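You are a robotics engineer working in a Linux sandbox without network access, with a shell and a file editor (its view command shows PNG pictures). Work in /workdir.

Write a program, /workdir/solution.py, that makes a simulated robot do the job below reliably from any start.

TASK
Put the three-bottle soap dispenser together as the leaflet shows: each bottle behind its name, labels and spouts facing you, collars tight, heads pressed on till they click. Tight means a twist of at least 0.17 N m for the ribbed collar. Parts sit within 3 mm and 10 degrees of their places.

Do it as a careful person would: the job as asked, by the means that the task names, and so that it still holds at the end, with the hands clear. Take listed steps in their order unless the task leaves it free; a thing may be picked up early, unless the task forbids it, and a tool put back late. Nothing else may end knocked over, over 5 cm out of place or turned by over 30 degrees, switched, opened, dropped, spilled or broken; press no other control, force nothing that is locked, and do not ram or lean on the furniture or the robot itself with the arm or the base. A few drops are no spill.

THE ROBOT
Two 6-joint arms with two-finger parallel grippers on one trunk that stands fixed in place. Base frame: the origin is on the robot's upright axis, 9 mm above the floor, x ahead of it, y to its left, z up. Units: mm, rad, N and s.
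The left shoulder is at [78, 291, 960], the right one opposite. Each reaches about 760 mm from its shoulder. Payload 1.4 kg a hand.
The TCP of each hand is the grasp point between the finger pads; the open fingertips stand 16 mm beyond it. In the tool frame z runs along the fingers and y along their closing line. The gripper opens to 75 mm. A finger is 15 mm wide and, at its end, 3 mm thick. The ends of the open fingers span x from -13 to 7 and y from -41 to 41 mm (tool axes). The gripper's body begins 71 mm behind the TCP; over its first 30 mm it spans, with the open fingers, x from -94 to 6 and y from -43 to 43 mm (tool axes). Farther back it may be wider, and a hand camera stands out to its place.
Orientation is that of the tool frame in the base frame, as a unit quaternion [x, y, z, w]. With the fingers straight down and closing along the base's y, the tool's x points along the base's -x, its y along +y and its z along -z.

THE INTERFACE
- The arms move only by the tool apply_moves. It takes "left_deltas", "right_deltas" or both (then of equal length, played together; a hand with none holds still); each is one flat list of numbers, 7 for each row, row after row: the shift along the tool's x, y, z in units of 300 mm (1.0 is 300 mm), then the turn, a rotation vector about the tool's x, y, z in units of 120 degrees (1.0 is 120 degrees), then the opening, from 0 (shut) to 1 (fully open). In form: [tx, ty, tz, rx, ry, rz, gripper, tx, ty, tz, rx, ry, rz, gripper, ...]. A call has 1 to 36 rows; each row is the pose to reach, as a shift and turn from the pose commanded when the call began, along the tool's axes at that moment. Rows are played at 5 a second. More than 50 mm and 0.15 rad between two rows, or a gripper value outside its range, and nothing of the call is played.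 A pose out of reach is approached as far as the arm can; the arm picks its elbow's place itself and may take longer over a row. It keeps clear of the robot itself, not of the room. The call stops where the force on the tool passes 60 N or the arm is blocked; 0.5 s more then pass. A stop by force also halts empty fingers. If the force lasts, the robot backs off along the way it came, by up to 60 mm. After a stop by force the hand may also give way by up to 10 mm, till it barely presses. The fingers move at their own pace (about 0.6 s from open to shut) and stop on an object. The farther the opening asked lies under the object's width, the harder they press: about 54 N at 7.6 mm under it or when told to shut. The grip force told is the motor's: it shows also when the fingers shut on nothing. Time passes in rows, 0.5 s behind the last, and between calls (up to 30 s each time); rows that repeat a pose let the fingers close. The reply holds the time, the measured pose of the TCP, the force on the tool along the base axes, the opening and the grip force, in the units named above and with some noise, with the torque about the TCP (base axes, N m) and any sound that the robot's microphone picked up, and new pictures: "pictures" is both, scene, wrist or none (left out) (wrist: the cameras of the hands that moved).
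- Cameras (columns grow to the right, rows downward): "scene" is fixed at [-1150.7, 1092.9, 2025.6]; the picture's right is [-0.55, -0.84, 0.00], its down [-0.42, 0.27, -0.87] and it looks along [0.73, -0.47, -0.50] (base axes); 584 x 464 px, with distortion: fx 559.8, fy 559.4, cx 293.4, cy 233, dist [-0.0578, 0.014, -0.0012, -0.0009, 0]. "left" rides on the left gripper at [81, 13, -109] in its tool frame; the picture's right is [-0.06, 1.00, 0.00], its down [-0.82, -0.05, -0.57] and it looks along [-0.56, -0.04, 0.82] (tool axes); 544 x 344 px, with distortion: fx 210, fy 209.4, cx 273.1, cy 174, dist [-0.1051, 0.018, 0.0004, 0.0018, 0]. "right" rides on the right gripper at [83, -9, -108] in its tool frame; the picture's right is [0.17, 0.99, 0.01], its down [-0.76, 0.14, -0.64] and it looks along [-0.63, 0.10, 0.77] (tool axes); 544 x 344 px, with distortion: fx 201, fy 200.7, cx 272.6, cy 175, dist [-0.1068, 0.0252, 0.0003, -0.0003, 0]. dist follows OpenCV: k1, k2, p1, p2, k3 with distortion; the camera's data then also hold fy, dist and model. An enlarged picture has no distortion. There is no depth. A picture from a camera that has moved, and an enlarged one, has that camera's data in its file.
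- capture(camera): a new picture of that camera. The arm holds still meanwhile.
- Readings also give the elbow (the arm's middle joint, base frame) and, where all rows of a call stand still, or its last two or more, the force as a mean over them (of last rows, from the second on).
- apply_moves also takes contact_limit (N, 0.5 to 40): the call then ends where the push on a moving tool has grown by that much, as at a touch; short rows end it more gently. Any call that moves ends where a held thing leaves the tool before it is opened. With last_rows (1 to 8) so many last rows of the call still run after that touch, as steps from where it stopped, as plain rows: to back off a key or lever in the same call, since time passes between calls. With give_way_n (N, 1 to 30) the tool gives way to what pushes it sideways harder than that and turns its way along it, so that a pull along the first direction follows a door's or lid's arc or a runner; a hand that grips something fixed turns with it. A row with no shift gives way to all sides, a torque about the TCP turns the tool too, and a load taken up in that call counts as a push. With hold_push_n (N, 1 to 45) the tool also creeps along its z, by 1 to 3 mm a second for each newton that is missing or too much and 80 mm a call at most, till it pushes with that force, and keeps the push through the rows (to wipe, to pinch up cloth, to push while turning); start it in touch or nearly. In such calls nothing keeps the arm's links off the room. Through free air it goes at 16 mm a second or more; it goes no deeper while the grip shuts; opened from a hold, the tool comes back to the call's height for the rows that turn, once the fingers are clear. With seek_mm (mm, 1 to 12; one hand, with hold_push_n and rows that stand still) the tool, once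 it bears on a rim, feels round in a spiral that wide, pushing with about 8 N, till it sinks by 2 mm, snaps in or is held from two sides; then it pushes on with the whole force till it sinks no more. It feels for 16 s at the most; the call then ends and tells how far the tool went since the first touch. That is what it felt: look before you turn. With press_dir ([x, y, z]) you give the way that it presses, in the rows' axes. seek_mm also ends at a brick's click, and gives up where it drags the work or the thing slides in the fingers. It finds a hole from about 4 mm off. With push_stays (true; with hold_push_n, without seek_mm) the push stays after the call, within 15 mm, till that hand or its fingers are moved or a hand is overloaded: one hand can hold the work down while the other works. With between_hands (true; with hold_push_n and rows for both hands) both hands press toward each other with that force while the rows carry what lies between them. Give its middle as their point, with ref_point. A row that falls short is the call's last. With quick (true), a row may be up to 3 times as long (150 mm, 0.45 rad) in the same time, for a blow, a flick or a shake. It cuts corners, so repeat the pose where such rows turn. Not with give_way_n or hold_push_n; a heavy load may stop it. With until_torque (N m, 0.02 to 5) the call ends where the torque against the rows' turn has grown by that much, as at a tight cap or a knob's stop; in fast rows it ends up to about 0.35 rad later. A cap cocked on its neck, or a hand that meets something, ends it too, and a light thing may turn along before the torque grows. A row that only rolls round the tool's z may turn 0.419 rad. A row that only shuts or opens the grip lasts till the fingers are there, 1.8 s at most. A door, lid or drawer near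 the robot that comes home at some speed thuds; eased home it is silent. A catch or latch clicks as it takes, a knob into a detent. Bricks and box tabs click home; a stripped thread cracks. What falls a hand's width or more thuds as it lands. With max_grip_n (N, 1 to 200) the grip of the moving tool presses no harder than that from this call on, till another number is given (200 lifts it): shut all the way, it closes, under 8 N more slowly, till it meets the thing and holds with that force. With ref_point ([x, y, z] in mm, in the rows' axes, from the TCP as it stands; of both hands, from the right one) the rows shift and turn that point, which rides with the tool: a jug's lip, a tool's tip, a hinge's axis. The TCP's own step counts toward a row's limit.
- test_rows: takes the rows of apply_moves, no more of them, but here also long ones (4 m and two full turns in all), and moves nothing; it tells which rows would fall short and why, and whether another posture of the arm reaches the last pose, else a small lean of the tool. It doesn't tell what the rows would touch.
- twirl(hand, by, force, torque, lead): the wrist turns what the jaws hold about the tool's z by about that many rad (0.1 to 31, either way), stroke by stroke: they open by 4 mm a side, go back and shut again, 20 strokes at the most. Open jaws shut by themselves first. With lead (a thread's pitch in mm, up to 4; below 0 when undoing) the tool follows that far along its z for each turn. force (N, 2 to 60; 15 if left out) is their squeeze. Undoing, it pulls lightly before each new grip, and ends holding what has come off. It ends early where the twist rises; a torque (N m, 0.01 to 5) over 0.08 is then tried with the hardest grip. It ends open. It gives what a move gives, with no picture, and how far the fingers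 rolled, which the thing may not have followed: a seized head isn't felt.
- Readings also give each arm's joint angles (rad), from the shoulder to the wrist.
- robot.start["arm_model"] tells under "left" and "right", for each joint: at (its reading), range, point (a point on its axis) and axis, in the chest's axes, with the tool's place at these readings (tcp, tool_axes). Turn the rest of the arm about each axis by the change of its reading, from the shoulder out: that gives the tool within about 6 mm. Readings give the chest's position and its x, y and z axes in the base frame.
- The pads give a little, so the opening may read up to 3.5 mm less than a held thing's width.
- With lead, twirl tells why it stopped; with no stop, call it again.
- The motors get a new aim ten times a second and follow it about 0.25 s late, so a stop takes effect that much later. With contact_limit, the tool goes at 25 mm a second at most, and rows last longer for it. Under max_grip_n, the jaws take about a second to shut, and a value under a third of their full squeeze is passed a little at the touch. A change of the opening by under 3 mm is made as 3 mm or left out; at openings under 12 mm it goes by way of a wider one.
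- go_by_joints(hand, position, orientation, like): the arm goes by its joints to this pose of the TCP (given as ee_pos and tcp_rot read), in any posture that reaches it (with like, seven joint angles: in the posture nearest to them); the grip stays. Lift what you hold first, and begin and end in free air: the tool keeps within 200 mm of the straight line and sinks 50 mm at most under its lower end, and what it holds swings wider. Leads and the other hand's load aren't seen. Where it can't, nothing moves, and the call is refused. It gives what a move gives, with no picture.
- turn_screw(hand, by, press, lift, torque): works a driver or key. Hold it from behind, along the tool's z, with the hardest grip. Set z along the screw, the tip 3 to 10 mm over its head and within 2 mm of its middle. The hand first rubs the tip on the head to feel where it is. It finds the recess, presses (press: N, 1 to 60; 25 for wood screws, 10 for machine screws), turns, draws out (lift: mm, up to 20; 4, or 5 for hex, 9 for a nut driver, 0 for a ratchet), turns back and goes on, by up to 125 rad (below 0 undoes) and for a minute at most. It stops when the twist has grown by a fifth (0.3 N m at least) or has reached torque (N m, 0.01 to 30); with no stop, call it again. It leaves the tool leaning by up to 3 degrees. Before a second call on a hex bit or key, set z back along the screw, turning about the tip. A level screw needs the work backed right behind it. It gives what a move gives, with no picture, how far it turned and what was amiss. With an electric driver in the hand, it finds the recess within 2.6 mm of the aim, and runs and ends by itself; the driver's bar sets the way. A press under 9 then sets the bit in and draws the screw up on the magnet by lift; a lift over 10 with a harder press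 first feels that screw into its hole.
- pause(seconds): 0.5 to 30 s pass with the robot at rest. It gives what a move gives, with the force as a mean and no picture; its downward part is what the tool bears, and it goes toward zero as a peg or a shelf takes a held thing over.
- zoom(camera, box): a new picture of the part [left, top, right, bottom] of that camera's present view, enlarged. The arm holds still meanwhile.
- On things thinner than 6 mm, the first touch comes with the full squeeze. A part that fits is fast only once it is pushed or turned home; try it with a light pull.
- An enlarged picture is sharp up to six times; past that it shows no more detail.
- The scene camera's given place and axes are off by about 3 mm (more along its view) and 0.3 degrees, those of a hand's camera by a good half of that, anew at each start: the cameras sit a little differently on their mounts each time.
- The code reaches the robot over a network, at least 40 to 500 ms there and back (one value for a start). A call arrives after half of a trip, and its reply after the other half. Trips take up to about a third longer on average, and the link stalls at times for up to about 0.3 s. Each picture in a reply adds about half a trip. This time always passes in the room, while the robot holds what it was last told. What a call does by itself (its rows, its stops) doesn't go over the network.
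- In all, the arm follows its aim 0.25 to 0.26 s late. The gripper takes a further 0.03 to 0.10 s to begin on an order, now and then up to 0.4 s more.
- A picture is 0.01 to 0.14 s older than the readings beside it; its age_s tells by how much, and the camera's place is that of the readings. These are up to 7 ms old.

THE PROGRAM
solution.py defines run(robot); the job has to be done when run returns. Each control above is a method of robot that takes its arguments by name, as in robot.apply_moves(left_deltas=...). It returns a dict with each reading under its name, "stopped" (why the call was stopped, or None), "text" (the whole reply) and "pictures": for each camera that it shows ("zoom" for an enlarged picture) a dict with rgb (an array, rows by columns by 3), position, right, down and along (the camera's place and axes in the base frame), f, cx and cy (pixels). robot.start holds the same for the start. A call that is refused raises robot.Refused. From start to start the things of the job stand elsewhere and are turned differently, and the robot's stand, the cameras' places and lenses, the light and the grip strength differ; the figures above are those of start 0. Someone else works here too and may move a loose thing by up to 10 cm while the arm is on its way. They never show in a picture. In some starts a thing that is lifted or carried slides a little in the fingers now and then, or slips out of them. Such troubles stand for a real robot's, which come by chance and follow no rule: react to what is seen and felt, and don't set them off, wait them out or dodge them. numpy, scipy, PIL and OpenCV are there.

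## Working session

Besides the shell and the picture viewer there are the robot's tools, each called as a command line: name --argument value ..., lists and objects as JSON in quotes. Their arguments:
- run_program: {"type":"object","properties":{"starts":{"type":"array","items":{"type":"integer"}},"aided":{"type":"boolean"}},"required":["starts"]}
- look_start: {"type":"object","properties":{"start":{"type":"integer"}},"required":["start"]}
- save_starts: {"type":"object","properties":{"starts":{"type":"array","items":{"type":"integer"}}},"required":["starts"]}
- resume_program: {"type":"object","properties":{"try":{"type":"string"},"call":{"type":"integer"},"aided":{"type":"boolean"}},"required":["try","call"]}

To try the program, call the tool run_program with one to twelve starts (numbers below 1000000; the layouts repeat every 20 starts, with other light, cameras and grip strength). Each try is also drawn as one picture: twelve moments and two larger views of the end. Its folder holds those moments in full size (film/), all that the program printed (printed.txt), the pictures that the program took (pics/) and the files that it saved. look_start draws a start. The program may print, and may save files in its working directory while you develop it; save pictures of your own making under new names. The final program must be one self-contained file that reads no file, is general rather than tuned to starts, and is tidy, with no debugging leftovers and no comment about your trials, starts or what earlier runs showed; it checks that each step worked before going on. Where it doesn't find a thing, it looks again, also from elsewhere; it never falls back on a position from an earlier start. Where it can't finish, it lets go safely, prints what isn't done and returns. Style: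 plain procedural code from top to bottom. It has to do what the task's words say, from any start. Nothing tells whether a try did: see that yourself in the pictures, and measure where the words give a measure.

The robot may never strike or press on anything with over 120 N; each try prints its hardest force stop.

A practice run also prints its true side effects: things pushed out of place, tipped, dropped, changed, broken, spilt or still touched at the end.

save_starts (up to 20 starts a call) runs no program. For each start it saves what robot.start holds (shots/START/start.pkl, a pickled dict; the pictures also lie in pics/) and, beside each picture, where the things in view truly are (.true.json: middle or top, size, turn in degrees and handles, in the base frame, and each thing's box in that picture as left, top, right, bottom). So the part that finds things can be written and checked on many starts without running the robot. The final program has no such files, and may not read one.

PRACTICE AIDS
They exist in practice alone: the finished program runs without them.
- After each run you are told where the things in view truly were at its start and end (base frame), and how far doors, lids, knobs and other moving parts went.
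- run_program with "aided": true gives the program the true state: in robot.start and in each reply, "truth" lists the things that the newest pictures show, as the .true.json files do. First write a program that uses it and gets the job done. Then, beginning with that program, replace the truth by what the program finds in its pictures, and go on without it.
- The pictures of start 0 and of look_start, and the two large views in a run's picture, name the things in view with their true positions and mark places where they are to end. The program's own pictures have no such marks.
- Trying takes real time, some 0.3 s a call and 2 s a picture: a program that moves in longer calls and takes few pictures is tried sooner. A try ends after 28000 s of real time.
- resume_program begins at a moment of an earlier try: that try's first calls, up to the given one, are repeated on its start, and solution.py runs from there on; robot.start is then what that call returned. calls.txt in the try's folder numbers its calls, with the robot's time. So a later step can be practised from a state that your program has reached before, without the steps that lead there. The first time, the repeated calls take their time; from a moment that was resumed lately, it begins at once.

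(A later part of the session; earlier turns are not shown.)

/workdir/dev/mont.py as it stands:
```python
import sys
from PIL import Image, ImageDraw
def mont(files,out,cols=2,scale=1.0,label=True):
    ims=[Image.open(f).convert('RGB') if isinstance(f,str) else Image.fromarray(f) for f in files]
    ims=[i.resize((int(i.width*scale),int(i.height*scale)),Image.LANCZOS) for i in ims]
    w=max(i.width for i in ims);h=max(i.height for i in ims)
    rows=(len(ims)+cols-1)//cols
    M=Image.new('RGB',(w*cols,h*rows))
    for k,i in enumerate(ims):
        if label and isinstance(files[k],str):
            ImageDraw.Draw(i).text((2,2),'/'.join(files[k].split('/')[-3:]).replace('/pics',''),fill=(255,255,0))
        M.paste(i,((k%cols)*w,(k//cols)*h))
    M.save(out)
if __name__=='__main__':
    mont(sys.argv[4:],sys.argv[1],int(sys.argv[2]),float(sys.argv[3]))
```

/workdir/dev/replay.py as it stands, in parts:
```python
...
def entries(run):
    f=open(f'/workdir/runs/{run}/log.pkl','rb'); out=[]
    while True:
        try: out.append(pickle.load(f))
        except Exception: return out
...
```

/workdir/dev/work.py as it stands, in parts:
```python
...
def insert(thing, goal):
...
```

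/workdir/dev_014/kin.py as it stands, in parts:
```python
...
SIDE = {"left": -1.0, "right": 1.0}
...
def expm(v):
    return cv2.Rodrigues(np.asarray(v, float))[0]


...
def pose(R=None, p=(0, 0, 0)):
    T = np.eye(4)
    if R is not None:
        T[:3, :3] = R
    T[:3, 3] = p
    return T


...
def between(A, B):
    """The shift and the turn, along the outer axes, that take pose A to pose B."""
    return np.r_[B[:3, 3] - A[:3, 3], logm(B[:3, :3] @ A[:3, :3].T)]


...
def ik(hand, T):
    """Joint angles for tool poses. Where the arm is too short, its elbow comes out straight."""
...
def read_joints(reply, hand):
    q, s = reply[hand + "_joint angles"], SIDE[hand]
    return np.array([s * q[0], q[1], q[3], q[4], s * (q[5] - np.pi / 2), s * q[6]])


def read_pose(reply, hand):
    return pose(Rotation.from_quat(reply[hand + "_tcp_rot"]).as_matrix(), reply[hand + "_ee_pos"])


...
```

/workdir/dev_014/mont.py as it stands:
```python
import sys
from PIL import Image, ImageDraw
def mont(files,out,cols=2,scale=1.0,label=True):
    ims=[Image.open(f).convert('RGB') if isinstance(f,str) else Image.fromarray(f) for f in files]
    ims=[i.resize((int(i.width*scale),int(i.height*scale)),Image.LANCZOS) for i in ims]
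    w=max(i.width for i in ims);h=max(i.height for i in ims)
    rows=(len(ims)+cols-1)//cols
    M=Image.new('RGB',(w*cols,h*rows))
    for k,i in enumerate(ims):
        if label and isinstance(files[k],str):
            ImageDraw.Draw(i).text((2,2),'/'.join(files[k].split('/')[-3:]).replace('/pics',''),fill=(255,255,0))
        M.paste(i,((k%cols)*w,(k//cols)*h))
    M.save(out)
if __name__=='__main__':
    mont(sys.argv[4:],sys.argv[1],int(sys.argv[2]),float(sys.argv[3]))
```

```bash
cd /workdir && cat runs/015_start208/notes.txt | cut -c1-220 | head -120
```

```text
[4 0s 2c 0.1m] CHECKPOINT STEP right bottle
[6 10s 3c 0.2m] inspect right [270.   0.  40.] [ 324.17 -165.16  296.52] True
[7 10s 8c 0.4m]   candidate stem [251.08 112.63   5.05   0.57   0.1   -0.  ] quality 0.62 0.78 [ 0.39  0.13 -0.07]
[7 10s 8c 0.4m]       true pump stem [248.2  110.29   4.78 -74.  ] tilt 0 ERR [3.   1.66 0.26] 
[8 10s 8c 0.4m]   candidate stem [299.53 112.51   5.15   0.65   0.01  -0.  ] quality 0.58 0.77 [ 0.45  0.11 -0.05]
[8 10s 8c 0.4m]       true pump stem [296.36 111.24   4.78 155.  ] tilt 0 ERR [3.18 0.48 0.37] 
[9 10s 8c 0.4m]   candidate stem [ 327.09 -126.03    5.04    1.08   -0.37    0.  ] quality 0.40 0.27 [-0.45  0.12 -0.01]
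[10 10s 9c 0.4m]   candidate collar [208.61 -16.9   -0.02  -0.01  -0.01  -0.  ] quality 0.62 0.80 [0.59 0.08 0.04]
[10 10s 9c 0.4m]       true ribbed collar [207.07 -16.23   0.17  68.  ] tilt 0 ERR [ 1.53 -0.67 -0.19] 
[11 10s 9c 0.4m]   candidate collar [294.86   1.26   0.02  -0.01  -0.    -0.  ] quality 0.53 0.75 [0.5  0.08 0.05]
[11 10s 9c 0.4m]       true ribbed collar [ 292.44    1.99    0.17 -161.  ] tilt 0 ERR [ 2.42 -0.73 -0.15] 
[12 10s 9c 0.5m]   candidate collar [376.96 -29.46  -0.12  -0.     0.     0.  ] quality 0.50 0.78 [0.55 0.08 0.04]
[12 10s 9c 0.5m]       true ribbed collar [373.58 -27.48   0.17  25.  ] tilt 0 ERR [ 3.38 -1.98 -0.29] 
[13 10s 12c 0.6m]   candidate head [ 325.93 -105.13   -0.05    0.      0.01 -132.78] quality 0.77 0.85 [-0.45  0.12 -0.02]
[13 10s 12c 0.6m]       true pump head [ 323.8  -102.17    0.73 -132.  ] tilt 0 ERR [ 2.23 -2.85 -0.78] -0.8
[14 10s 12c 0.6m]   candidate head [ 265.4   -71.4    -0.08    0.      0.   -104.06] quality 0.61 0.78 [-0.45  0.13 -0.02]
[14 10s 12c 0.6m]       true pump head [ 263.65  -69.34    0.73 -104.  ] tilt 0 ERR [ 1.75 -2.05 -0.81] -0.1
[16 31s 14c 0.7m] inspect left [-270.    0.   40.] [-270.15 -173.8   288.52] True
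[17 31s 15c 0.8m]   candidate bottle [-268.38  -46.99    0.33    0.01    0.03   62.73] quality 0.87 0.92 [-0.52  0.36 -0.3 ]
[17 31s 15c 0.8m]       true square shampoo bottle [-265.9   -49.51   -0.74 -117.  ] tilt 0 ERR [-2.45  2.54  1.08] 179.7
[18 31s 15c 0.8m]   candidate bottle [-393.93  -60.95    1.16   -0.     -0.04   71.72] quality 0.85 0.91 [ 0.54  0.11 -0.02]
[18 31s 15c 0.8m]       true are conditioner bottle [-389.71  -63.55   -0.74 -108.  ] tilt 0 ERR [-4.25  2.58  1.9 ] -90.3
[19 31s 15c 0.8m]   candidate bottle [-165.6   -75.24    0.37    0.01    0.04   29.61] quality 0.77 0.88 [-0.19 -0.08 -0.18]
[19 31s 15c 0.8m]       true quare body soap bottle [-164.45  -76.85   -0.74  -61.  ] tilt 0 ERR [-1.1   1.61  1.11] 0.6
[20 31s 19c 0.9m]   candidate plate [-289.45  111.77   13.66    0.07   -0.01   19.5 ] quality 0.76 0.91 [ 0.64 -0.07  0.17]
[20 31s 19c 0.9m]       true neck plate [-286.62  108.51   12.32 -160.  ] tilt 0 ERR [-2.83  3.25  1.34] 179.5
[22 49s 22c 1.2m] inspect left [-330.   90.   40.] [-255.86 -187.47  320.12] True
[24 58s 26c 1.5m] inspect left [-360. -120.   40.] [-359.73 -263.05  303.28] True
[26 67s 30c 1.8m] inspect right [ 360. -120.   40.] [ 420.58 -118.78  333.24] True
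[27 67s 34c 2.1m]   candidate stem [389.51 -45.72   4.78   6.22   0.67  -0.03] quality 0.38 0.26 [-1.03  0.09  0.01]
[28 67s 34c 2.2m]   candidate stem [380.01 -49.7    4.97   6.79   3.08  59.95] quality 0.36 0.28 [-1.03  0.09 -0.02]
[29 67s 34c 2.2m]   candidate stem [ 375.3  -113.52    4.39    4.19    2.77   59.95] quality 0.36 0.31 [-0.54  0.09 -0.05]
[30 67s 34c 2.2m]   candidate stem [ 347.12 -106.46    4.53    5.15    3.21   59.94] quality 0.35 0.32 [-0.57  0.13 -0.03]
[31 67s 37c 2.5m]   candidate head [ 364.66 -115.16    0.1     0.      0.    123.85] quality 0.71 0.89 [-0.54  0.1  -0.03]
[31 67s 37c 2.5m]       true pump head [ 363.3  -111.15    0.78  124.  ] tilt 0 ERR [ 1.37 -4.03 -0.69] -0.1
[33 85s 38c 2.6m] inspect right [300. 120.  40.] [ 407.96 -145.45  316.99] True
[34 85s 42c 3.0m]   candidate stem [346.74 111.91   5.09   0.51   0.27   0.  ] quality 0.68 0.79 [ 0.49  0.09 -0.06]
[34 85s 42c 3.0m]       true pump stem [ 345.32  111.62    5.14 -140.  ] tilt 0 ERR [ 1.74 -0.32 -0.06] 
[36 97s 42c 3.1m] inspect left [  0. -30.  30.] [ -51.45 -217.69  259.04] True
[37 97s 42c 3.1m] tags [ 0.3   0.06 -0.05] [4.29 5.02 4.32] [array([-0.52,  0.36, -0.3 ]), array([ 0.54,  0.11, -0.02]), array([-0.19, -0.08, -0.18])]
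[37 97s 44c 3.2m] PLAN bottle left cost 1.59 lean 0.6 True [-165.6   -75.24    0.37   -0.02    0.04  -60.39] [68.   0.  14.4  0.   0.   0. ]
[41 110s 44c 3.4m]   again bottle [-0.94 -0.55  0.42  0.1   0.07 -0.63] quality 0.77
[41 110s 44c 3.4m]   miss [ -0.8   -1.49 -43.36   0.12   0.02  -0.38] True
[44 116s 45c 3.5m]   again bottle [-0.42 -0.04 -0.02  0.05  0.03 -0.29] quality 0.79
[44 116s 45c 3.5m]   miss [ 0.72 -1.21  0.67 -0.18  0.19 -0.41] True
[46 123s 45c 3.6m]   closed 22.4 58.9 [-0.05 -0.11  0.84  0.1  -0.03  0.13]
[52 133s 46c 4.0m]   grip [ 0.63  0.06  0.11 -0.28 -0.02 -1.22] cam [-0.12 -0.57 -0.48 -0.63  0.09 -0.03] [[83, 99], [135, 153], [24, 31], [92, 98]] True 22.4
[52 133s 46c 4.0m]       true quare body soap bottle [67.22 -0.17 60.32  1.  ] tilt 0 ERR [ 0.67 -0.67  0.09] -2.3
[52 133s 46c 4.0m]   signs [ 9 -1  0  0]
[53 140s 46c 4.0m]   hover [ 0.1  -0.76 -1.1  -0.01 -0.21 -0.12]
[54 142s 46c 4.1m]   down 48.0 [ 0.59 -1.48 -7.62 -0.51  0.03  0.06] [-5.   5.  -1.6]
[55 146s 46c 4.3m]   down 14.4 [-0.67 -0.51 -1.16 -0.22 -0.02  0.02] [-1.7 -0.1  3.7]
[62 151s 47c 4.5m] CONFIRM bottle [ 0.07 -0.43 -0.01 -0.22 -0.05 -0.24] quality 0.84
[62 151s 47c 4.5m]       true quare body soap bottle [67.12  0.85 14.07  2.  ] tilt 0 ERR [ 0.9  -1.05  0.32] -2.2
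[62 151s 47c 4.5m] CHECKPOINT STEP middle bottle
[64 162s 47c 4.6m] inspect left [-393.96  -60.97   71.16] [-535.68 -247.46  257.5 ] True
[65 162s 47c 4.6m]   again bottle [-0.44  0.21  0.99  0.06  0.13  0.2 ] quality 0.93
[65 162s 47c 4.6m]   signs [ 0  0 -2 -1]
[65 162s 47c 4.6m]       true are conditioner bottle [-392.62  -64.03   -0.29 -108.  ] tilt 0 ERR [-1.63  3.2   2.44] -90.1
[67 171s 47c 4.7m] inspect left [-394.24  -60.84   72.15] [-142.66  -60.38  232.5 ] True
[68 171s 47c 4.7m]   again bottle [ 0.59 -0.1  -0.48  0.04  0.01 -0.06] quality 0.82
[68 171s 47c 4.7m]   signs [ 0  0 -2 -3]
[68 171s 47c 4.7m]       true are conditioner bottle [-392.77  -64.05   -0.27 -108.  ] tilt 0 ERR [-0.89  3.07  1.94] -90.1
[70 180s 48c 4.9m] inspect left [-393.64  -61.     71.67] [-500.9  -247.35  280.54] True
[71 180s 48c 4.9m]   again bottle [-0.42  0.13  0.23  0.03  0.03  0.13] quality 0.93
[71 180s 48c 4.9m]   signs [ 0  0 -4 -3]
[71 180s 48c 4.9m]       true are conditioner bottle [-392.88  -64.07   -0.25 -108.  ] tilt 0 ERR [-1.16  3.19  2.16] -90.0
[73 188s 48c 5.0m] inspect left [-394.02  -60.91   71.9 ] [-195.75 -141.38  280.26] True
[74 188s 48c 5.0m]   again bottle [-0.   -0.14  0.07  0.01  0.01 -0.4 ] quality 0.89
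[74 188s 48c 5.0m]   signs [ 0  0 -4 -5]
[74 188s 48c 5.0m]       true are conditioner bottle [-392.92  -64.08   -0.25 -108.  ] tilt 0 ERR [-1.12  3.04  2.22] -90.4
[76 196s 48c 5.1m] inspect left [-394.01  -61.06   71.97] [-392.92 -254.97  301.96] True
[77 196s 49c 5.1m]   again bottle [-0.19 -0.29  0.2  -0.01 -0.01  0.  ] quality 0.94
[77 196s 49c 5.1m]   signs [ 0  0 -5 -5]
[77 196s 49c 5.1m]       true are conditioner bottle [-392.9   -64.07   -0.25 -108.  ] tilt 0 ERR [-1.34  2.76  2.42] -90.4
[77 196s 50c 5.2m] PLAN bottle left cost 2.19 lean 0.5 True [-394.4   -61.14    2.17    0.25   -0.19  161.59] [ 0.   0.  14.4  0.   0.   0. ]
[81 210s 50c 5.4m]   again bottle [-0.01 -0.06 -0.74 -0.01  0.03 -0.25] quality 0.93
[81 210s 50c 5.4m]   miss [  0.58  -1.16 -45.62  -0.14   0.08   0.05] True
[84 215s 51c 5.5m]   again bottle [ 0.5   0.03 -0.01  0.02 -0.02  0.05] quality 0.89
[84 215s 51c 5.5m]   miss [ 0.28  1.33  1.22  0.2   0.14 -0.12] True
[86 222s 51c 5.6m]   closed 21.8 59.4 [ 0.14  1.08 -1.49 -0.05  0.03  0.14]
[93 235s 52c 6.2m]   grip [ 1.32 -1.05  0.99 -0.14  0.28  2.07] cam [ 0.02 -0.13 -0.16 -0.17  0.07 -0.09] [[84, 93], [147, 160], [38, 46], [96, 123]] True 21.8
[93 235s 52c 6.2m]       true are conditioner bottle [-2.97 -1.35 58.52 93.  ] tilt 1 ERR [-0.12 -0.12  0.73] -90.6
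[93 235s 52c 6.2m]   signs [ 3 -5 -6 -1]
[93 235s 52c 6.2m] TROUBLE the bottle's label isn't in front
[100 249s 53c 6.7m]   grip [-0.2  -0.17 -0.13 -0.07 -0.19 -0.84] cam [-0.25 -0.48 -0.03 -0.19  0.1   0.19] [[86, 93], [36, 36], [8, 8], [28, 31]] True 21.8
[100 249s 53c 6.7m]       true are conditioner bottle [-393.51   10.41  171.72 -114.  ] tilt 15 ERR [-3.97  3.76  1.4 ] -0.5
[107 275s 53c 7.4m] TEXT apply_moves ['heard: thud']
[108 276s 53c 7.4m] CHECKPOINT STEP middle bottle
[108 276s 55c 7.4m] PLAN bottle left cost 3.41 lean 0.4 False [-396.96  -29.5     1.42   -0.04    0.27 -108.61] [   0. -115.    0.    0.    0.  -80.]
[112 288s 55c 7.6m]   again bottle [-0.54 -3.3  -0.03  0.   -0.01 -1.05] quality 0.06
[112 288s 55c 7.6m] LOST bottle [-396.96  -29.5 ]
[112 288s 55c 7.6m] TROUBLE the bottle isn't where it was
[112 288s 55c 7.6m] CHECKPOINT STEP middle bottle
[114 294s 55c 7.7m] inspect left [-390.  -30.   40.] [-315.4  -209.6   270.09] True
[116 300s 56c 7.8m] inspect left [-330.   30.   40.] [-300.42 -193.41  309.27] True
[118 306s 57c 7.9m] inspect left [-360. -180.   40.] [-328.78 -293.15  315.92] True
[120 312s 58c 8.0m] inspect left [-420.   90.   40.] [-311.05 -175.13  319.72] True
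[122 318s 59c 8.1m] inspect left [-120.  -30.   40.] [-204.97 -177.59  286.44] True
[124 325s 60c 8.2m] inspect right [270. -30.  40.] [ 383.62 -118.78  305.94] True
[126 331s 62c 8.3m] inspect right [ 420. -150.   40.] [ 453.26 -230.96  324.99] True
[129 343s 63c 8.4m] inspect right [60. 60. 40.] [ 311.16 -131.01  287.75] True
[131 350s 64c 8.5m] inspect left [-300.   60.   40.] [-263.93 -224.79  318.88] True
[133 357s 65c 8.7m] inspect right [450. 120.  40.] [ 409.91 -163.72  317.65] True
[135 364s 66c 8.8m] inspect right [  60. -180.   40.] [ 226.59 -221.35  287.12] True
[137 370s 67c 8.9m] inspect left [-300.   60.   40.] [-359.28 -165.29  226.97] True
[140 384s 69c 9.1m] inspect left [-210. -180.   40.] [-107.53 -315.61  287.26] True
[141 384s 69c 9.1m]   candidate bottle [-267.64 -242.08   -0.01    0.01   -0.02   79.43] quality 0.38 0.30 [-0.39  0.29 -0.22]
[143 393s 70c 9.2m] inspect right [270. 150.  40.] [172.31 -84.02 199.64] True
[144 393s 70c 9.3m]   candidate bottle [305.38 352.72   0.37   0.     0.01  76.94] quality 0.39 0.20 [ 0.53  0.32 -0.22]
[145 393s 71c 9.3m]   candidate bottle [315.04  78.2    0.39  -0.01  -0.    25.8 ] quality 0.38 0.35 [ 0.02  0.07 -0.03]
[146 393s 71c 9.3m]   candidate bottle [472.86 132.41   0.27   0.04   0.02   4.06] quality 0.37 0.45 [-0.38  0.41 -0.43]
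[146 393s 71c 9.3m] TROUBLE a bottle isn't found
[146 393s 71c 9.3m] CHECKPOINT STEP middle bottle
[148 402s 71c 9.4m] inspect right [270.   0.  40.] [ 313.88 -163.28  289.05] True
[150 408s 72c 9.5m] inspect left [-270.    0.   40.] [-269.28 -193.32  268.34] True
[152 414s 73c 9.6m] inspect left [-330.   90.   40.] [-331.45 -196.28  318.36] True
[154 422s 74c 9.8m] inspect right [ 360. -120.   40.] [ 331.01 -128.57  338.39] True
[156 428s 76c 9.9m] inspect left [-330. -150.   40.] [-313.72 -265.32  316.42] True
[158 436s 77c 10.0m] inspect right [300. 120.  40.] [427.64 -97.21 282.86] True
```

```bash
cd /workdir && cat tmp/j.py; cat dev/kin.py
```

```text
import sys,glob,os; sys.path.insert(0,'dev')
from replay import *
for run in sorted(glob.glob('runs/'+sys.argv[1]+'_*')):
    L=entries(os.path.basename(run)); last={}
    for i,(n,k,r) in enumerate(L):
        if 'left_ee_pos' in r: ee=[np.array(r[h+'_ee_pos']) for h in ('left','right')]; w=[r[h+'_gripper_width'] for h in('left','right')]
        for t in r.get('truth') or []:
            nm=t['name']
            if nm in ('ribbed collar','pump head','pump stem') or 'centre' not in t: continue
            c=np.array(t['centre'])
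            if nm in last and np.linalg.norm(c-last[nm][0])>6 and abs(c[2]-last[nm][0][2])<3 and c[2]<830:
                print(run,last[nm][1],i,r.get('time_s'),nm,last[nm][0],c,last[nm][2],t['yaw'],'dist to hands',[round(np.linalg.norm(e-c)) for e in ee],w)
            last[nm]=(c,i,t.get('yaw'))
import numpy as np
import cv2
from scipy.spatial.transform import Rotation

SIDE = {"left": -1.0, "right": 1.0}
UPPER, FORE, BEND, LINK = 264.0, 252.25, 0.24, 74.0
WRIST = np.array([-44.0, 0.0, -166.3])
LOW = np.array([-2.55, -1.535, 0.24, -1.535, -1.535, -2.059])
HIGH = np.array([2.55, 2.059, 3.054, 1.535, 1.535, 2.059])


def rot(axis, angle):
    c, s = np.cos(angle), np.sin(angle)
    i, j = (axis + 1) % 3, (axis + 2) % 3
    R = np.eye(3)
    R[i, i], R[i, j], R[j, i], R[j, j] = c, -s, s, c
    return R


def expm(v):
    return cv2.Rodrigues(np.asarray(v, float))[0]


def logm(R):
    return Rotation.from_matrix(R).as_rotvec()


def pose(R=None, p=(0, 0, 0)):
    T = np.eye(4)
    if R is not None:
        T[:3, :3] = R
    T[:3, 3] = p
    return T


def inv(T):
    return np.linalg.inv(T)


def apply(T, p):
    return np.asarray(p, float) @ T[:3, :3].T + T[:3, 3]


def raised(T, height):
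    return pose(p=(0, 0, height)) @ T


def between(A, B):
    """The shift and the turn, along the outer axes, that take pose A to pose B."""
    return np.r_[B[:3, 3] - A[:3, 3], logm(B[:3, :3] @ A[:3, :3].T)]


def chain(hand, q):
    """The tool's pose, and a point on each joint's axis and that axis."""
    base = np.array([60.0, -300.0 * SIDE[hand], 960.0])
    R = rot(2, q[0])
    out, side, up = R.T
    shoulder = base + 20.0 * out
    a, b, c = q[1], q[1] + q[2] - BEND, q[1] + q[2] + q[3]
    elbow = shoulder + UPPER * (np.sin(a) * out + np.cos(a) * up)
    pitch = elbow + FORE * (np.sin(b) * out + np.cos(b) * up)
    R4 = R @ rot(1, c)
    wrist = pitch + LINK * R4[:, 2]
    R6 = R4 @ rot(0, q[4]) @ rot(2, q[5])
    points = np.array([base, shoulder, elbow, pitch, wrist, wrist])
    axes = np.array([up, side, side, side, R4[:, 0], R6[:, 2]])
    return pose(R6, wrist - R6 @ WRIST), points, axes


def fk(hand, q):
    return chain(hand, q)[0]


def ik(hand, T):
    """Joint angles for tool poses. Where the arm is too short, its elbow comes out straight."""
    x, y, z = np.moveaxis(T[..., :3, :3] @ WRIST + T[..., :3, 3] - [60.0, -300.0 * SIDE[hand], 960.0], -1, 0)
    q0 = np.arctan2(y, x)
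    ahead, left, up = np.moveaxis(T[..., :3, :3], (-2, -1), (0, 1))
    out, side = np.cos(q0) * ahead + np.sin(q0) * left, np.cos(q0) * left - np.sin(q0) * ahead
    pitch = np.arctan2(out[2], up[2]) % (2 * np.pi)
    r, z = np.hypot(x, y) - 20.0 - LINK * np.sin(pitch), z - LINK * np.cos(pitch)
    elbow = np.arccos(np.clip((r * r + z * z - UPPER ** 2 - FORE ** 2) / (2 * UPPER * FORE), -1, 1))
    q1 = np.arctan2(r, z) - np.arctan2(FORE * np.sin(elbow), UPPER + FORE * np.cos(elbow))
    return np.stack([q0, q1, elbow + BEND, pitch - q1 - elbow - BEND, -np.arcsin(np.clip(side[2], -1, 1)), np.arctan2(side[0], side[1])], -1)


def facing(heading, lean):
    """Tool axes with a level closing line: fingers down, leaning toward the heading."""
    return rot(2, heading) @ rot(1, np.pi - lean)


def read_joints(reply, hand):
    q, s = reply[hand + "_joint angles"], SIDE[hand]
    return np.array([s * q[0], q[1], q[3], q[4], s * (q[5] - np.pi / 2), s * q[6]])


def read_pose(reply, hand):
    return pose(Rotation.from_quat(reply[hand + "_tcp_rot"]).as_matrix(), reply[hand + "_ee_pos"])


def jacobian(hand, q, point=None):
    """Shift of a point that rides with the tool (mm) and the tool's turn, for each joint."""
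    T, points, axes = chain(hand, q)
    point = T[:3, 3] if point is None else point
    return np.vstack([np.cross(axes, point - points).T, axes.T])
```

```bash
cd /workdir && cat > dev/calls.py <<'EOF'
"""calls.py RUN from to: commanded end pose against the reached one"""
import sys; sys.path.insert(0,'/workdir/dev')
from replay import *
exec(open('/workdir/dev/kin.py').read())
np.set_printoptions(precision=2,suppress=True,linewidth=220)
L=entries(sys.argv[1]); a,b=int(sys.argv[2]),int(sys.argv[3])
cmd={h:read_pose(L[0][2],h) for h in SIDE}
for i,(n,k,r) in enumerate(L):
    if n!='apply_moves': continue
    for h in SIDE:
        if h+'_deltas' in k:
            rows=np.reshape(k[h+'_deltas'],(-1,7)); d=rows[-1]
            cmd[h]=cmd[h]@pose(expm(d[3:6]*np.radians(120)),d[:3]*300)
            if a<=i<=b: print(i,h[0],len(rows),'t%.0f'%r['time_s'],'cmd',cmd[h][:3,3].round(0),'miss',(between(cmd[h],read_pose(r,h))*[1,1,1,57,57,57]).round(0),'q',read_joints(r,h),'w%.1f'%r[h+'_gripper_width'],'F',np.round(r[h+'_ft_force']),'Tz',r[h+'_ft_torque'][2],(r['stopped'] or '')[:70])
    if r['stopped']: cmd={h:read_pose(r,h) if h+'_deltas' in k else cmd[h] for h in SIDE}
EOF
python3 dev/calls.py 015_start208 86 112
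```

```text
86 l 3 t222 cmd [512. 461. 866.] miss [ 1.  0. -4. -0.  0.  0.] q [ 0.25  0.8   1.19  1.04 -0.53 -1.4 ] w21.2 F [ 2.  0. -0.] Tz -0.01 
87 l 7 t225 cmd [512. 463. 920.] miss [-0. -2.  1. -0. -0.  0.] q [ 0.25  0.78  0.99  1.26 -0.53 -1.4 ] w21.2 F [-12.  -2.  -4.] Tz 0.03 
88 l 36 t233 cmd [530.  79. 914.] miss [-2. -0.  7.  0. -1.  0.] q [-0.39  0.77  1.01  0.97  0.31  0.7 ] w21.2 F [-13.   4.  -3.] Tz 0.13 
89 l 6 t235 cmd [531.  77. 924.] miss [-1.  1. -5.  0.  0.  0.] q [-0.4   0.76  1.03  0.94  0.3   0.69] w21.2 F [ 3. -1. -0.] Tz 0.01 
94 l 3 t241 cmd [531.  77. 924.] miss [-1.  1. -5.  0.  0.  0.] q [-0.4   0.76  1.03  0.94  0.3   0.69] w21.2 F [ 3. -1. -0.] Tz 0.02 
95 l 36 t248 cmd [518. 457. 929.] miss [ 49.  -2.  98.   1. -11.  -5.] q [ 0.22  0.89  0.39  1.45 -0.48 -1.31] w21.2 F [-3. -0. -3.] Tz -0.09 
96 l 7 t249 cmd [515. 457. 917.] miss [ 56.   3. 115.   2. -15.  -4.] q [ 0.23  0.93  0.3   1.47 -0.47 -1.3 ] w21.2 F [ 2.  1. -1.] Tz 0.03 
101 l 25 t254 cmd [452. 455. 846.] miss [119.   5. 187.   3. -25.  -9.] q [ 0.23  0.93  0.3   1.47 -0.47 -1.29] w21.2 F [ 0. -0. -1.] Tz 0.06 
102 l 30 t256 cmd [391. 446. 762.] miss [179.  11. 273.   3. -32. -12.] q [ 0.23  0.94  0.27  1.49 -0.47 -1.29] w21.2 F [ 0. -1. -1.] Tz 0.03 
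103 l 36 t257 cmd [418. 446. 815.] miss [152.  15. 223.   2. -26. -10.] q [ 0.24  0.92  0.3   1.48 -0.47 -1.29] w21.2 F [ 0.  1. -2.] Tz 0.01 
104 l 36 t265 cmd [367. 441. 749.] miss [179.  16. 208.   1. -25. -10.] q [ 0.24  0.77  0.87  1.22 -0.48 -1.31] w21.2 F [9. 1. 2.] Tz -0.05 
105 l 23 t271 cmd [337. 438. 715.] miss [197.  22. 203.   1. -26. -10.] q [ 0.24  0.77  1.02  1.13 -0.51 -1.34] w21.0 F [10.  2.  2.] Tz 0.0 
106 l 3 t272 cmd [383. 439. 767.] miss [169.  19. 226.   2. -26.  -9.] q [ 0.23  0.8   0.69  1.32 -0.48 -1.3 ] w21.0 F [-14.  -1.  -6.] Tz 0.04 
107 l 3 t275 cmd [383. 439. 767.] miss [169.  20. 226.   3. -26.  -9.] q [ 0.24  0.8   0.68  1.33 -0.48 -1.3 ] w35.1 F [-1. -0. -1.] Tz -0.03 
108 l 6 t276 cmd [451. 450. 870.] miss [119.  12. 162.   2. -21.  -8.] q [ 0.24  0.94  0.29  1.48 -0.47 -1.28] w35.1 F [ 1.  0. -0.] Tz 0.02 
109 r 15 t282 cmd [270. -53. 945.] miss [ 0. -0. -1. -0. -0. -0.] q [ 0.86 -0.28  2.35  0.31 -0.01 -0.02] w75.0 F [-1. -1. -2.] Tz 0.05 
110 l 25 t288 cmd [383. 444. 757.] miss [143.  15. 131.   0. -17.  -8.] q [0.34 0.76 1.14 0.92 0.15 0.42] w45.1 F [-4. -1. -2.] Tz 0.03 
```

```bash
cd /workdir && cat > tmp/a.py <<'EOF'
import sys; sys.path.insert(0,'dev')
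from replay import *
exec(open('dev/kin.py').read())
np.set_printoptions(precision=2,suppress=True,linewidth=220)
L=entries('015_start208')
for i in (95,102,103):
    print(i,[k for k in L[i][2].keys()]); print(L[i][2]['text'][:1500])
cmd=read_pose(L[0][2],'left')
for i,(n,k,r) in enumerate(L[:96]):
    if n=='apply_moves' and 'left_deltas' in k:
        rows=np.reshape(k['left_deltas'],(-1,7))
        P=[cmd@pose(expm(d[3:6]*np.radians(120)),d[:3]*300) for d in rows]
        cmd=P[-1]
        if i==95:
            for T in P: print(T[:3,3],ik('left',T))
EOF
python3 tmp/a.py
```

```text
95 ['stopped', 'text', 'time_s', 'left_ee_pos', 'left_tcp_rot', 'left_ft_force', 'left_ft_torque', 'left_gripper_width', 'left_finger_force', 'left_joint angles', 'left_elbow', 'left hand out of reach, approached as far as the arm can', 'right_ee_pos', 'right_tcp_rot', 'right_ft_force', 'right_ft_torque', 'right_gripper_width', 'right_finger_force', 'right_joint angles', 'right_elbow', "left joints allow a turn about the tool's z of", 'chest position', 'chest axes', 'truth', 'pictures']
time_s: 247.5
left_ee_pos: [567.0, 455.2, 1026.5]
left_tcp_rot: [0.694, -0.652, -0.098, -0.289]
left_ft_force: [-2.6, -0.2, -2.9]
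left_ft_torque: [-0.02, -0.03, -0.09]
left_gripper_width: 21.2
left_finger_force: 58.6
left_joint angles: [-0.223, 0.894, 0.0, 0.391, 1.45, 2.051, 1.311]
left_elbow: [280.0, 350.0, 1124.9]
left hand out of reach, approached as far as the arm can: row 28 (row 28: the arm can't take that pose from this posture; short by 11.0 mm and 0.07 rad)
right_ee_pos: [383.7, 0.7, 938.6]
right_tcp_rot: [-0.277, 0.868, 0.126, 0.394]
right_ft_force: [0.1, -0.2, -0.6]
right_ft_torque: [0.05, 0.0, 0.03]
right_gripper_width: 75.0
right_finger_force: 0.1
right_joint angles: [0.784, 0.138, 0.0, 2.044, 0.115, 1.696, 0.11]
right_elbow: [99.9, -260.1, 1222.0]
left joints allow a turn about the tool's z of: [0.0, -0.698]
chest position: [0.0, -0.0, 959.9]
chest axes: [[1.0, 0.0, 0.0], [0.0, 1.0, 0.0], [0.0, 0.0, 1.0]]
102 ['stopped', 'text', 'time_s', 'left_ee_pos', 'left_tcp_rot', 'left_ft_force', 'left_ft_torque', 'left_gripper_width', 'left_finger_force', 'left_joint angles', 'left_elbow', 'left hand out of reach, approached as far as the arm can', 'right_ee_pos', 'right_tcp_rot', 'right_ft_force', 'right_ft_torque', 'right_gripper_width', 'right_finger_force', 'right_joint angles', 'right_elbow', "left joints allow a turn about the tool's z of", 'chest position', 'chest axes', 'truth', 'pictures']
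time_s: 255.5
left_ee_pos: [570.8, 457.6, 1034.4]
left_tcp_rot: [0.689, -0.655, -0.087, -0.298]
left_ft_force: [0.3, -0.6, -1.0]
left_ft_torque: [0.09, -0.27, 0.03]
left_gripper_width: 21.2
left_finger_force: 58.8
left_joint angles: [-0.23, 0.942, 0.0, 0.265, 1.492, 2.039, 1.286]
left_elbow: [288.0, 352.9, 1114.9]
left hand out of reach, approached as far as the arm can: row 1 (row 1: joint 4 at its end (1 is at the shoulder); short by 24.0 mm and 0.052 rad)
right_ee_pos: [383.7, 0.7, 938.6]
right_tcp_rot: [-0.277, 0.868, 0.126, 0.394]
right_ft_force: [1.3, 1.0, -0.4]
right_ft_torque: [0.02, 0.03, 0.03]
right_gripper_width: 75.0
right_finger_force: 0.0
right_joint angles: [0.784, 0.138, 0.0, 2.044, 0.115, 1.696, 0.11]
right_elbow: [99.9, -260.1, 1222.0]
left joints allow a turn about the tool's z of: [0.0, -0.698]
chest position: [0.0, -0.0, 959.9]
chest axes: [[1.0, 0.0, 0.0], [0.0, 1.0, 0.0], [0.0, 0.0, 1.0]]
103 ['stopped', 'text', 'time_s', 'left_ee_pos', 'left_tcp_rot', 'left_ft_force', 'left_ft_torque', 'left_gripper_width', 'left_finger_force', 'left_joint angles', 'left_elbow', 'left hand out of reach, approached as far as the arm can', 'right_ee_pos', 'right_tcp_rot', 'right_ft_force', 'right_ft_torque', 'right_gripper_width', 'right_finger_force', 'right_joint angles', 'right_elbow', "left joints allow a turn about the tool's z of", 'chest position', 'chest axes', 'truth', 'pictures']
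time_s: 256.7
left_ee_pos: [569.5, 460.3, 1038.1]
left_tcp_rot: [0.691, -0.652, -0.086, -0.301]
left_ft_force: [0.2, 1.2, -2.0]
left_ft_torque: [0.08, -0.21, 0.01]
left_gripper_width: 21.2
left_finger_force: 58.6
left_joint angles: [-0.236, 0.92, 0.0, 0.297, 1.475, 2.037, 1.286]
left_elbow: [284.2, 354.1, 1120.0]
left hand out of reach, approached as far as the arm can: row 1 (row 1: joint 4 at its end (1 is at the shoulder); short by 40.0 mm and 0.052 rad)
right_ee_pos: [383.7, 0.7, 938.6]
right_tcp_rot: [-0.277, 0.868, 0.126, 0.394]
right_ft_force: [0.7, 0.8, -0.4]
right_ft_torque: [0.0, -0.03, 0.02]
right_gripper_width: 75.0
right_finger_force: 0.0
right_joint angles: [0.784, 0.138, 0.0, 2.044, 0.115, 1.696, 0.11]
right_elbow: [99.9, -260.1, 1222.0]
left joints allow a turn about the tool's z of: [0.0, -0.698]
chest position: [0.0, -0.0, 959.9]
chest axes: [[1.0, 0.0, 0.0], [0.0, 1.0, 0.0], [0.0, 0.0, 1.0]]
[529.78  77.44 943.71] [-0.4   0.79  0.9   1.06  0.3   0.69]
[529.54  77.64 967.44] [-0.4   0.81  0.75  1.18  0.31  0.69]
[529.18  77.9  991.09] [-0.4   0.89  0.52  1.34  0.31  0.69]
[ 522.31   80.87 1005.26] [-0.4   1.    0.24  1.53  0.31  0.69]
[ 517.75   82.93 1033.35] [-0.4   0.94  0.24  1.54  0.31  0.69]
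[ 521.     81.53 1027.97] [-0.4   0.95  0.24  1.53  0.31  0.69]
[ 526.16   98.68 1027.16] [-0.37  0.95  0.24  1.53  0.27  0.59]
[ 530.88  115.61 1026.51] [-0.34  0.95  0.24  1.53  0.23  0.5 ]
[ 535.23  132.35 1026.  ] [-0.31  0.95  0.24  1.53  0.19  0.41]
[ 539.27  148.92 1025.62] [-0.28  0.95  0.24  1.53  0.16  0.31]
[ 543.05  165.35 1025.35] [-0.25  0.95  0.24  1.53  0.12  0.22]
[ 546.6   181.69 1025.19] [-0.22  0.95  0.24  1.53  0.08  0.13]
[ 549.96  197.98 1025.11] [-0.19  0.95  0.24  1.53  0.05  0.04]
[ 553.16  214.29 1025.12] [-0.16  0.95  0.24  1.53  0.01 -0.06]
[ 556.2   230.67 1025.22] [-0.13  0.95  0.24  1.53 -0.03 -0.15]
[ 559.08  247.18 1025.41] [-0.11  0.95  0.24  1.53 -0.06 -0.24]
[ 561.79  263.89 1025.69] [-0.08  0.95  0.24  1.53 -0.1  -0.34]
[ 564.3   280.83 1026.09] [-0.05  0.95  0.24  1.52 -0.14 -0.43]
[ 566.57  298.07 1026.6 ] [-0.02  0.95  0.24  1.52 -0.18 -0.52]
[ 568.56  315.66 1027.26] [ 0.01  0.95  0.24  1.52 -0.21 -0.62]
[ 570.2   333.61 1028.07] [ 0.04  0.95  0.24  1.52 -0.25 -0.71]
[ 571.45  351.97 1029.07] [ 0.07  0.95  0.24  1.52 -0.29 -0.8 ]
[ 572.22  370.75 1030.27] [ 0.1   0.95  0.24  1.52 -0.32 -0.9 ]
[ 572.44  389.94 1031.71] [ 0.13  0.95  0.24  1.52 -0.36 -0.99]
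[ 572.04  409.54 1033.4 ] [ 0.16  0.95  0.24  1.52 -0.4  -1.08]
[ 570.93  429.52 1035.37] [ 0.19  0.95  0.24  1.52 -0.43 -1.18]
[ 569.03  449.84 1037.65] [ 0.21  0.95  0.24  1.52 -0.47 -1.27]
[ 566.28  470.46 1040.26] [ 0.24  0.95  0.24  1.52 -0.51 -1.36]
[ 571.71  471.6  1018.59] [ 0.24  0.99  0.24  1.51 -0.51 -1.36]
[ 544.97  465.   1008.99] [ 0.24  0.91  0.4   1.54 -0.51 -1.36]
[514.77 457.43 982.55] [ 0.24  0.81  0.68  1.49 -0.51 -1.36]
[515.03 457.32 962.02] [ 0.24  0.77  0.83  1.38 -0.51 -1.36]
[515.3  457.21 941.51] [ 0.24  0.75  0.95  1.28 -0.51 -1.36]
[515.57 457.11 921.01] [ 0.24  0.75  1.04  1.2  -0.51 -1.36]
[511.44 456.97 904.61] [ 0.25  0.8   1.    1.24 -0.49 -1.34]
[517.82 456.77 928.65] [ 0.23  0.72  1.06  1.18 -0.53 -1.38]
```

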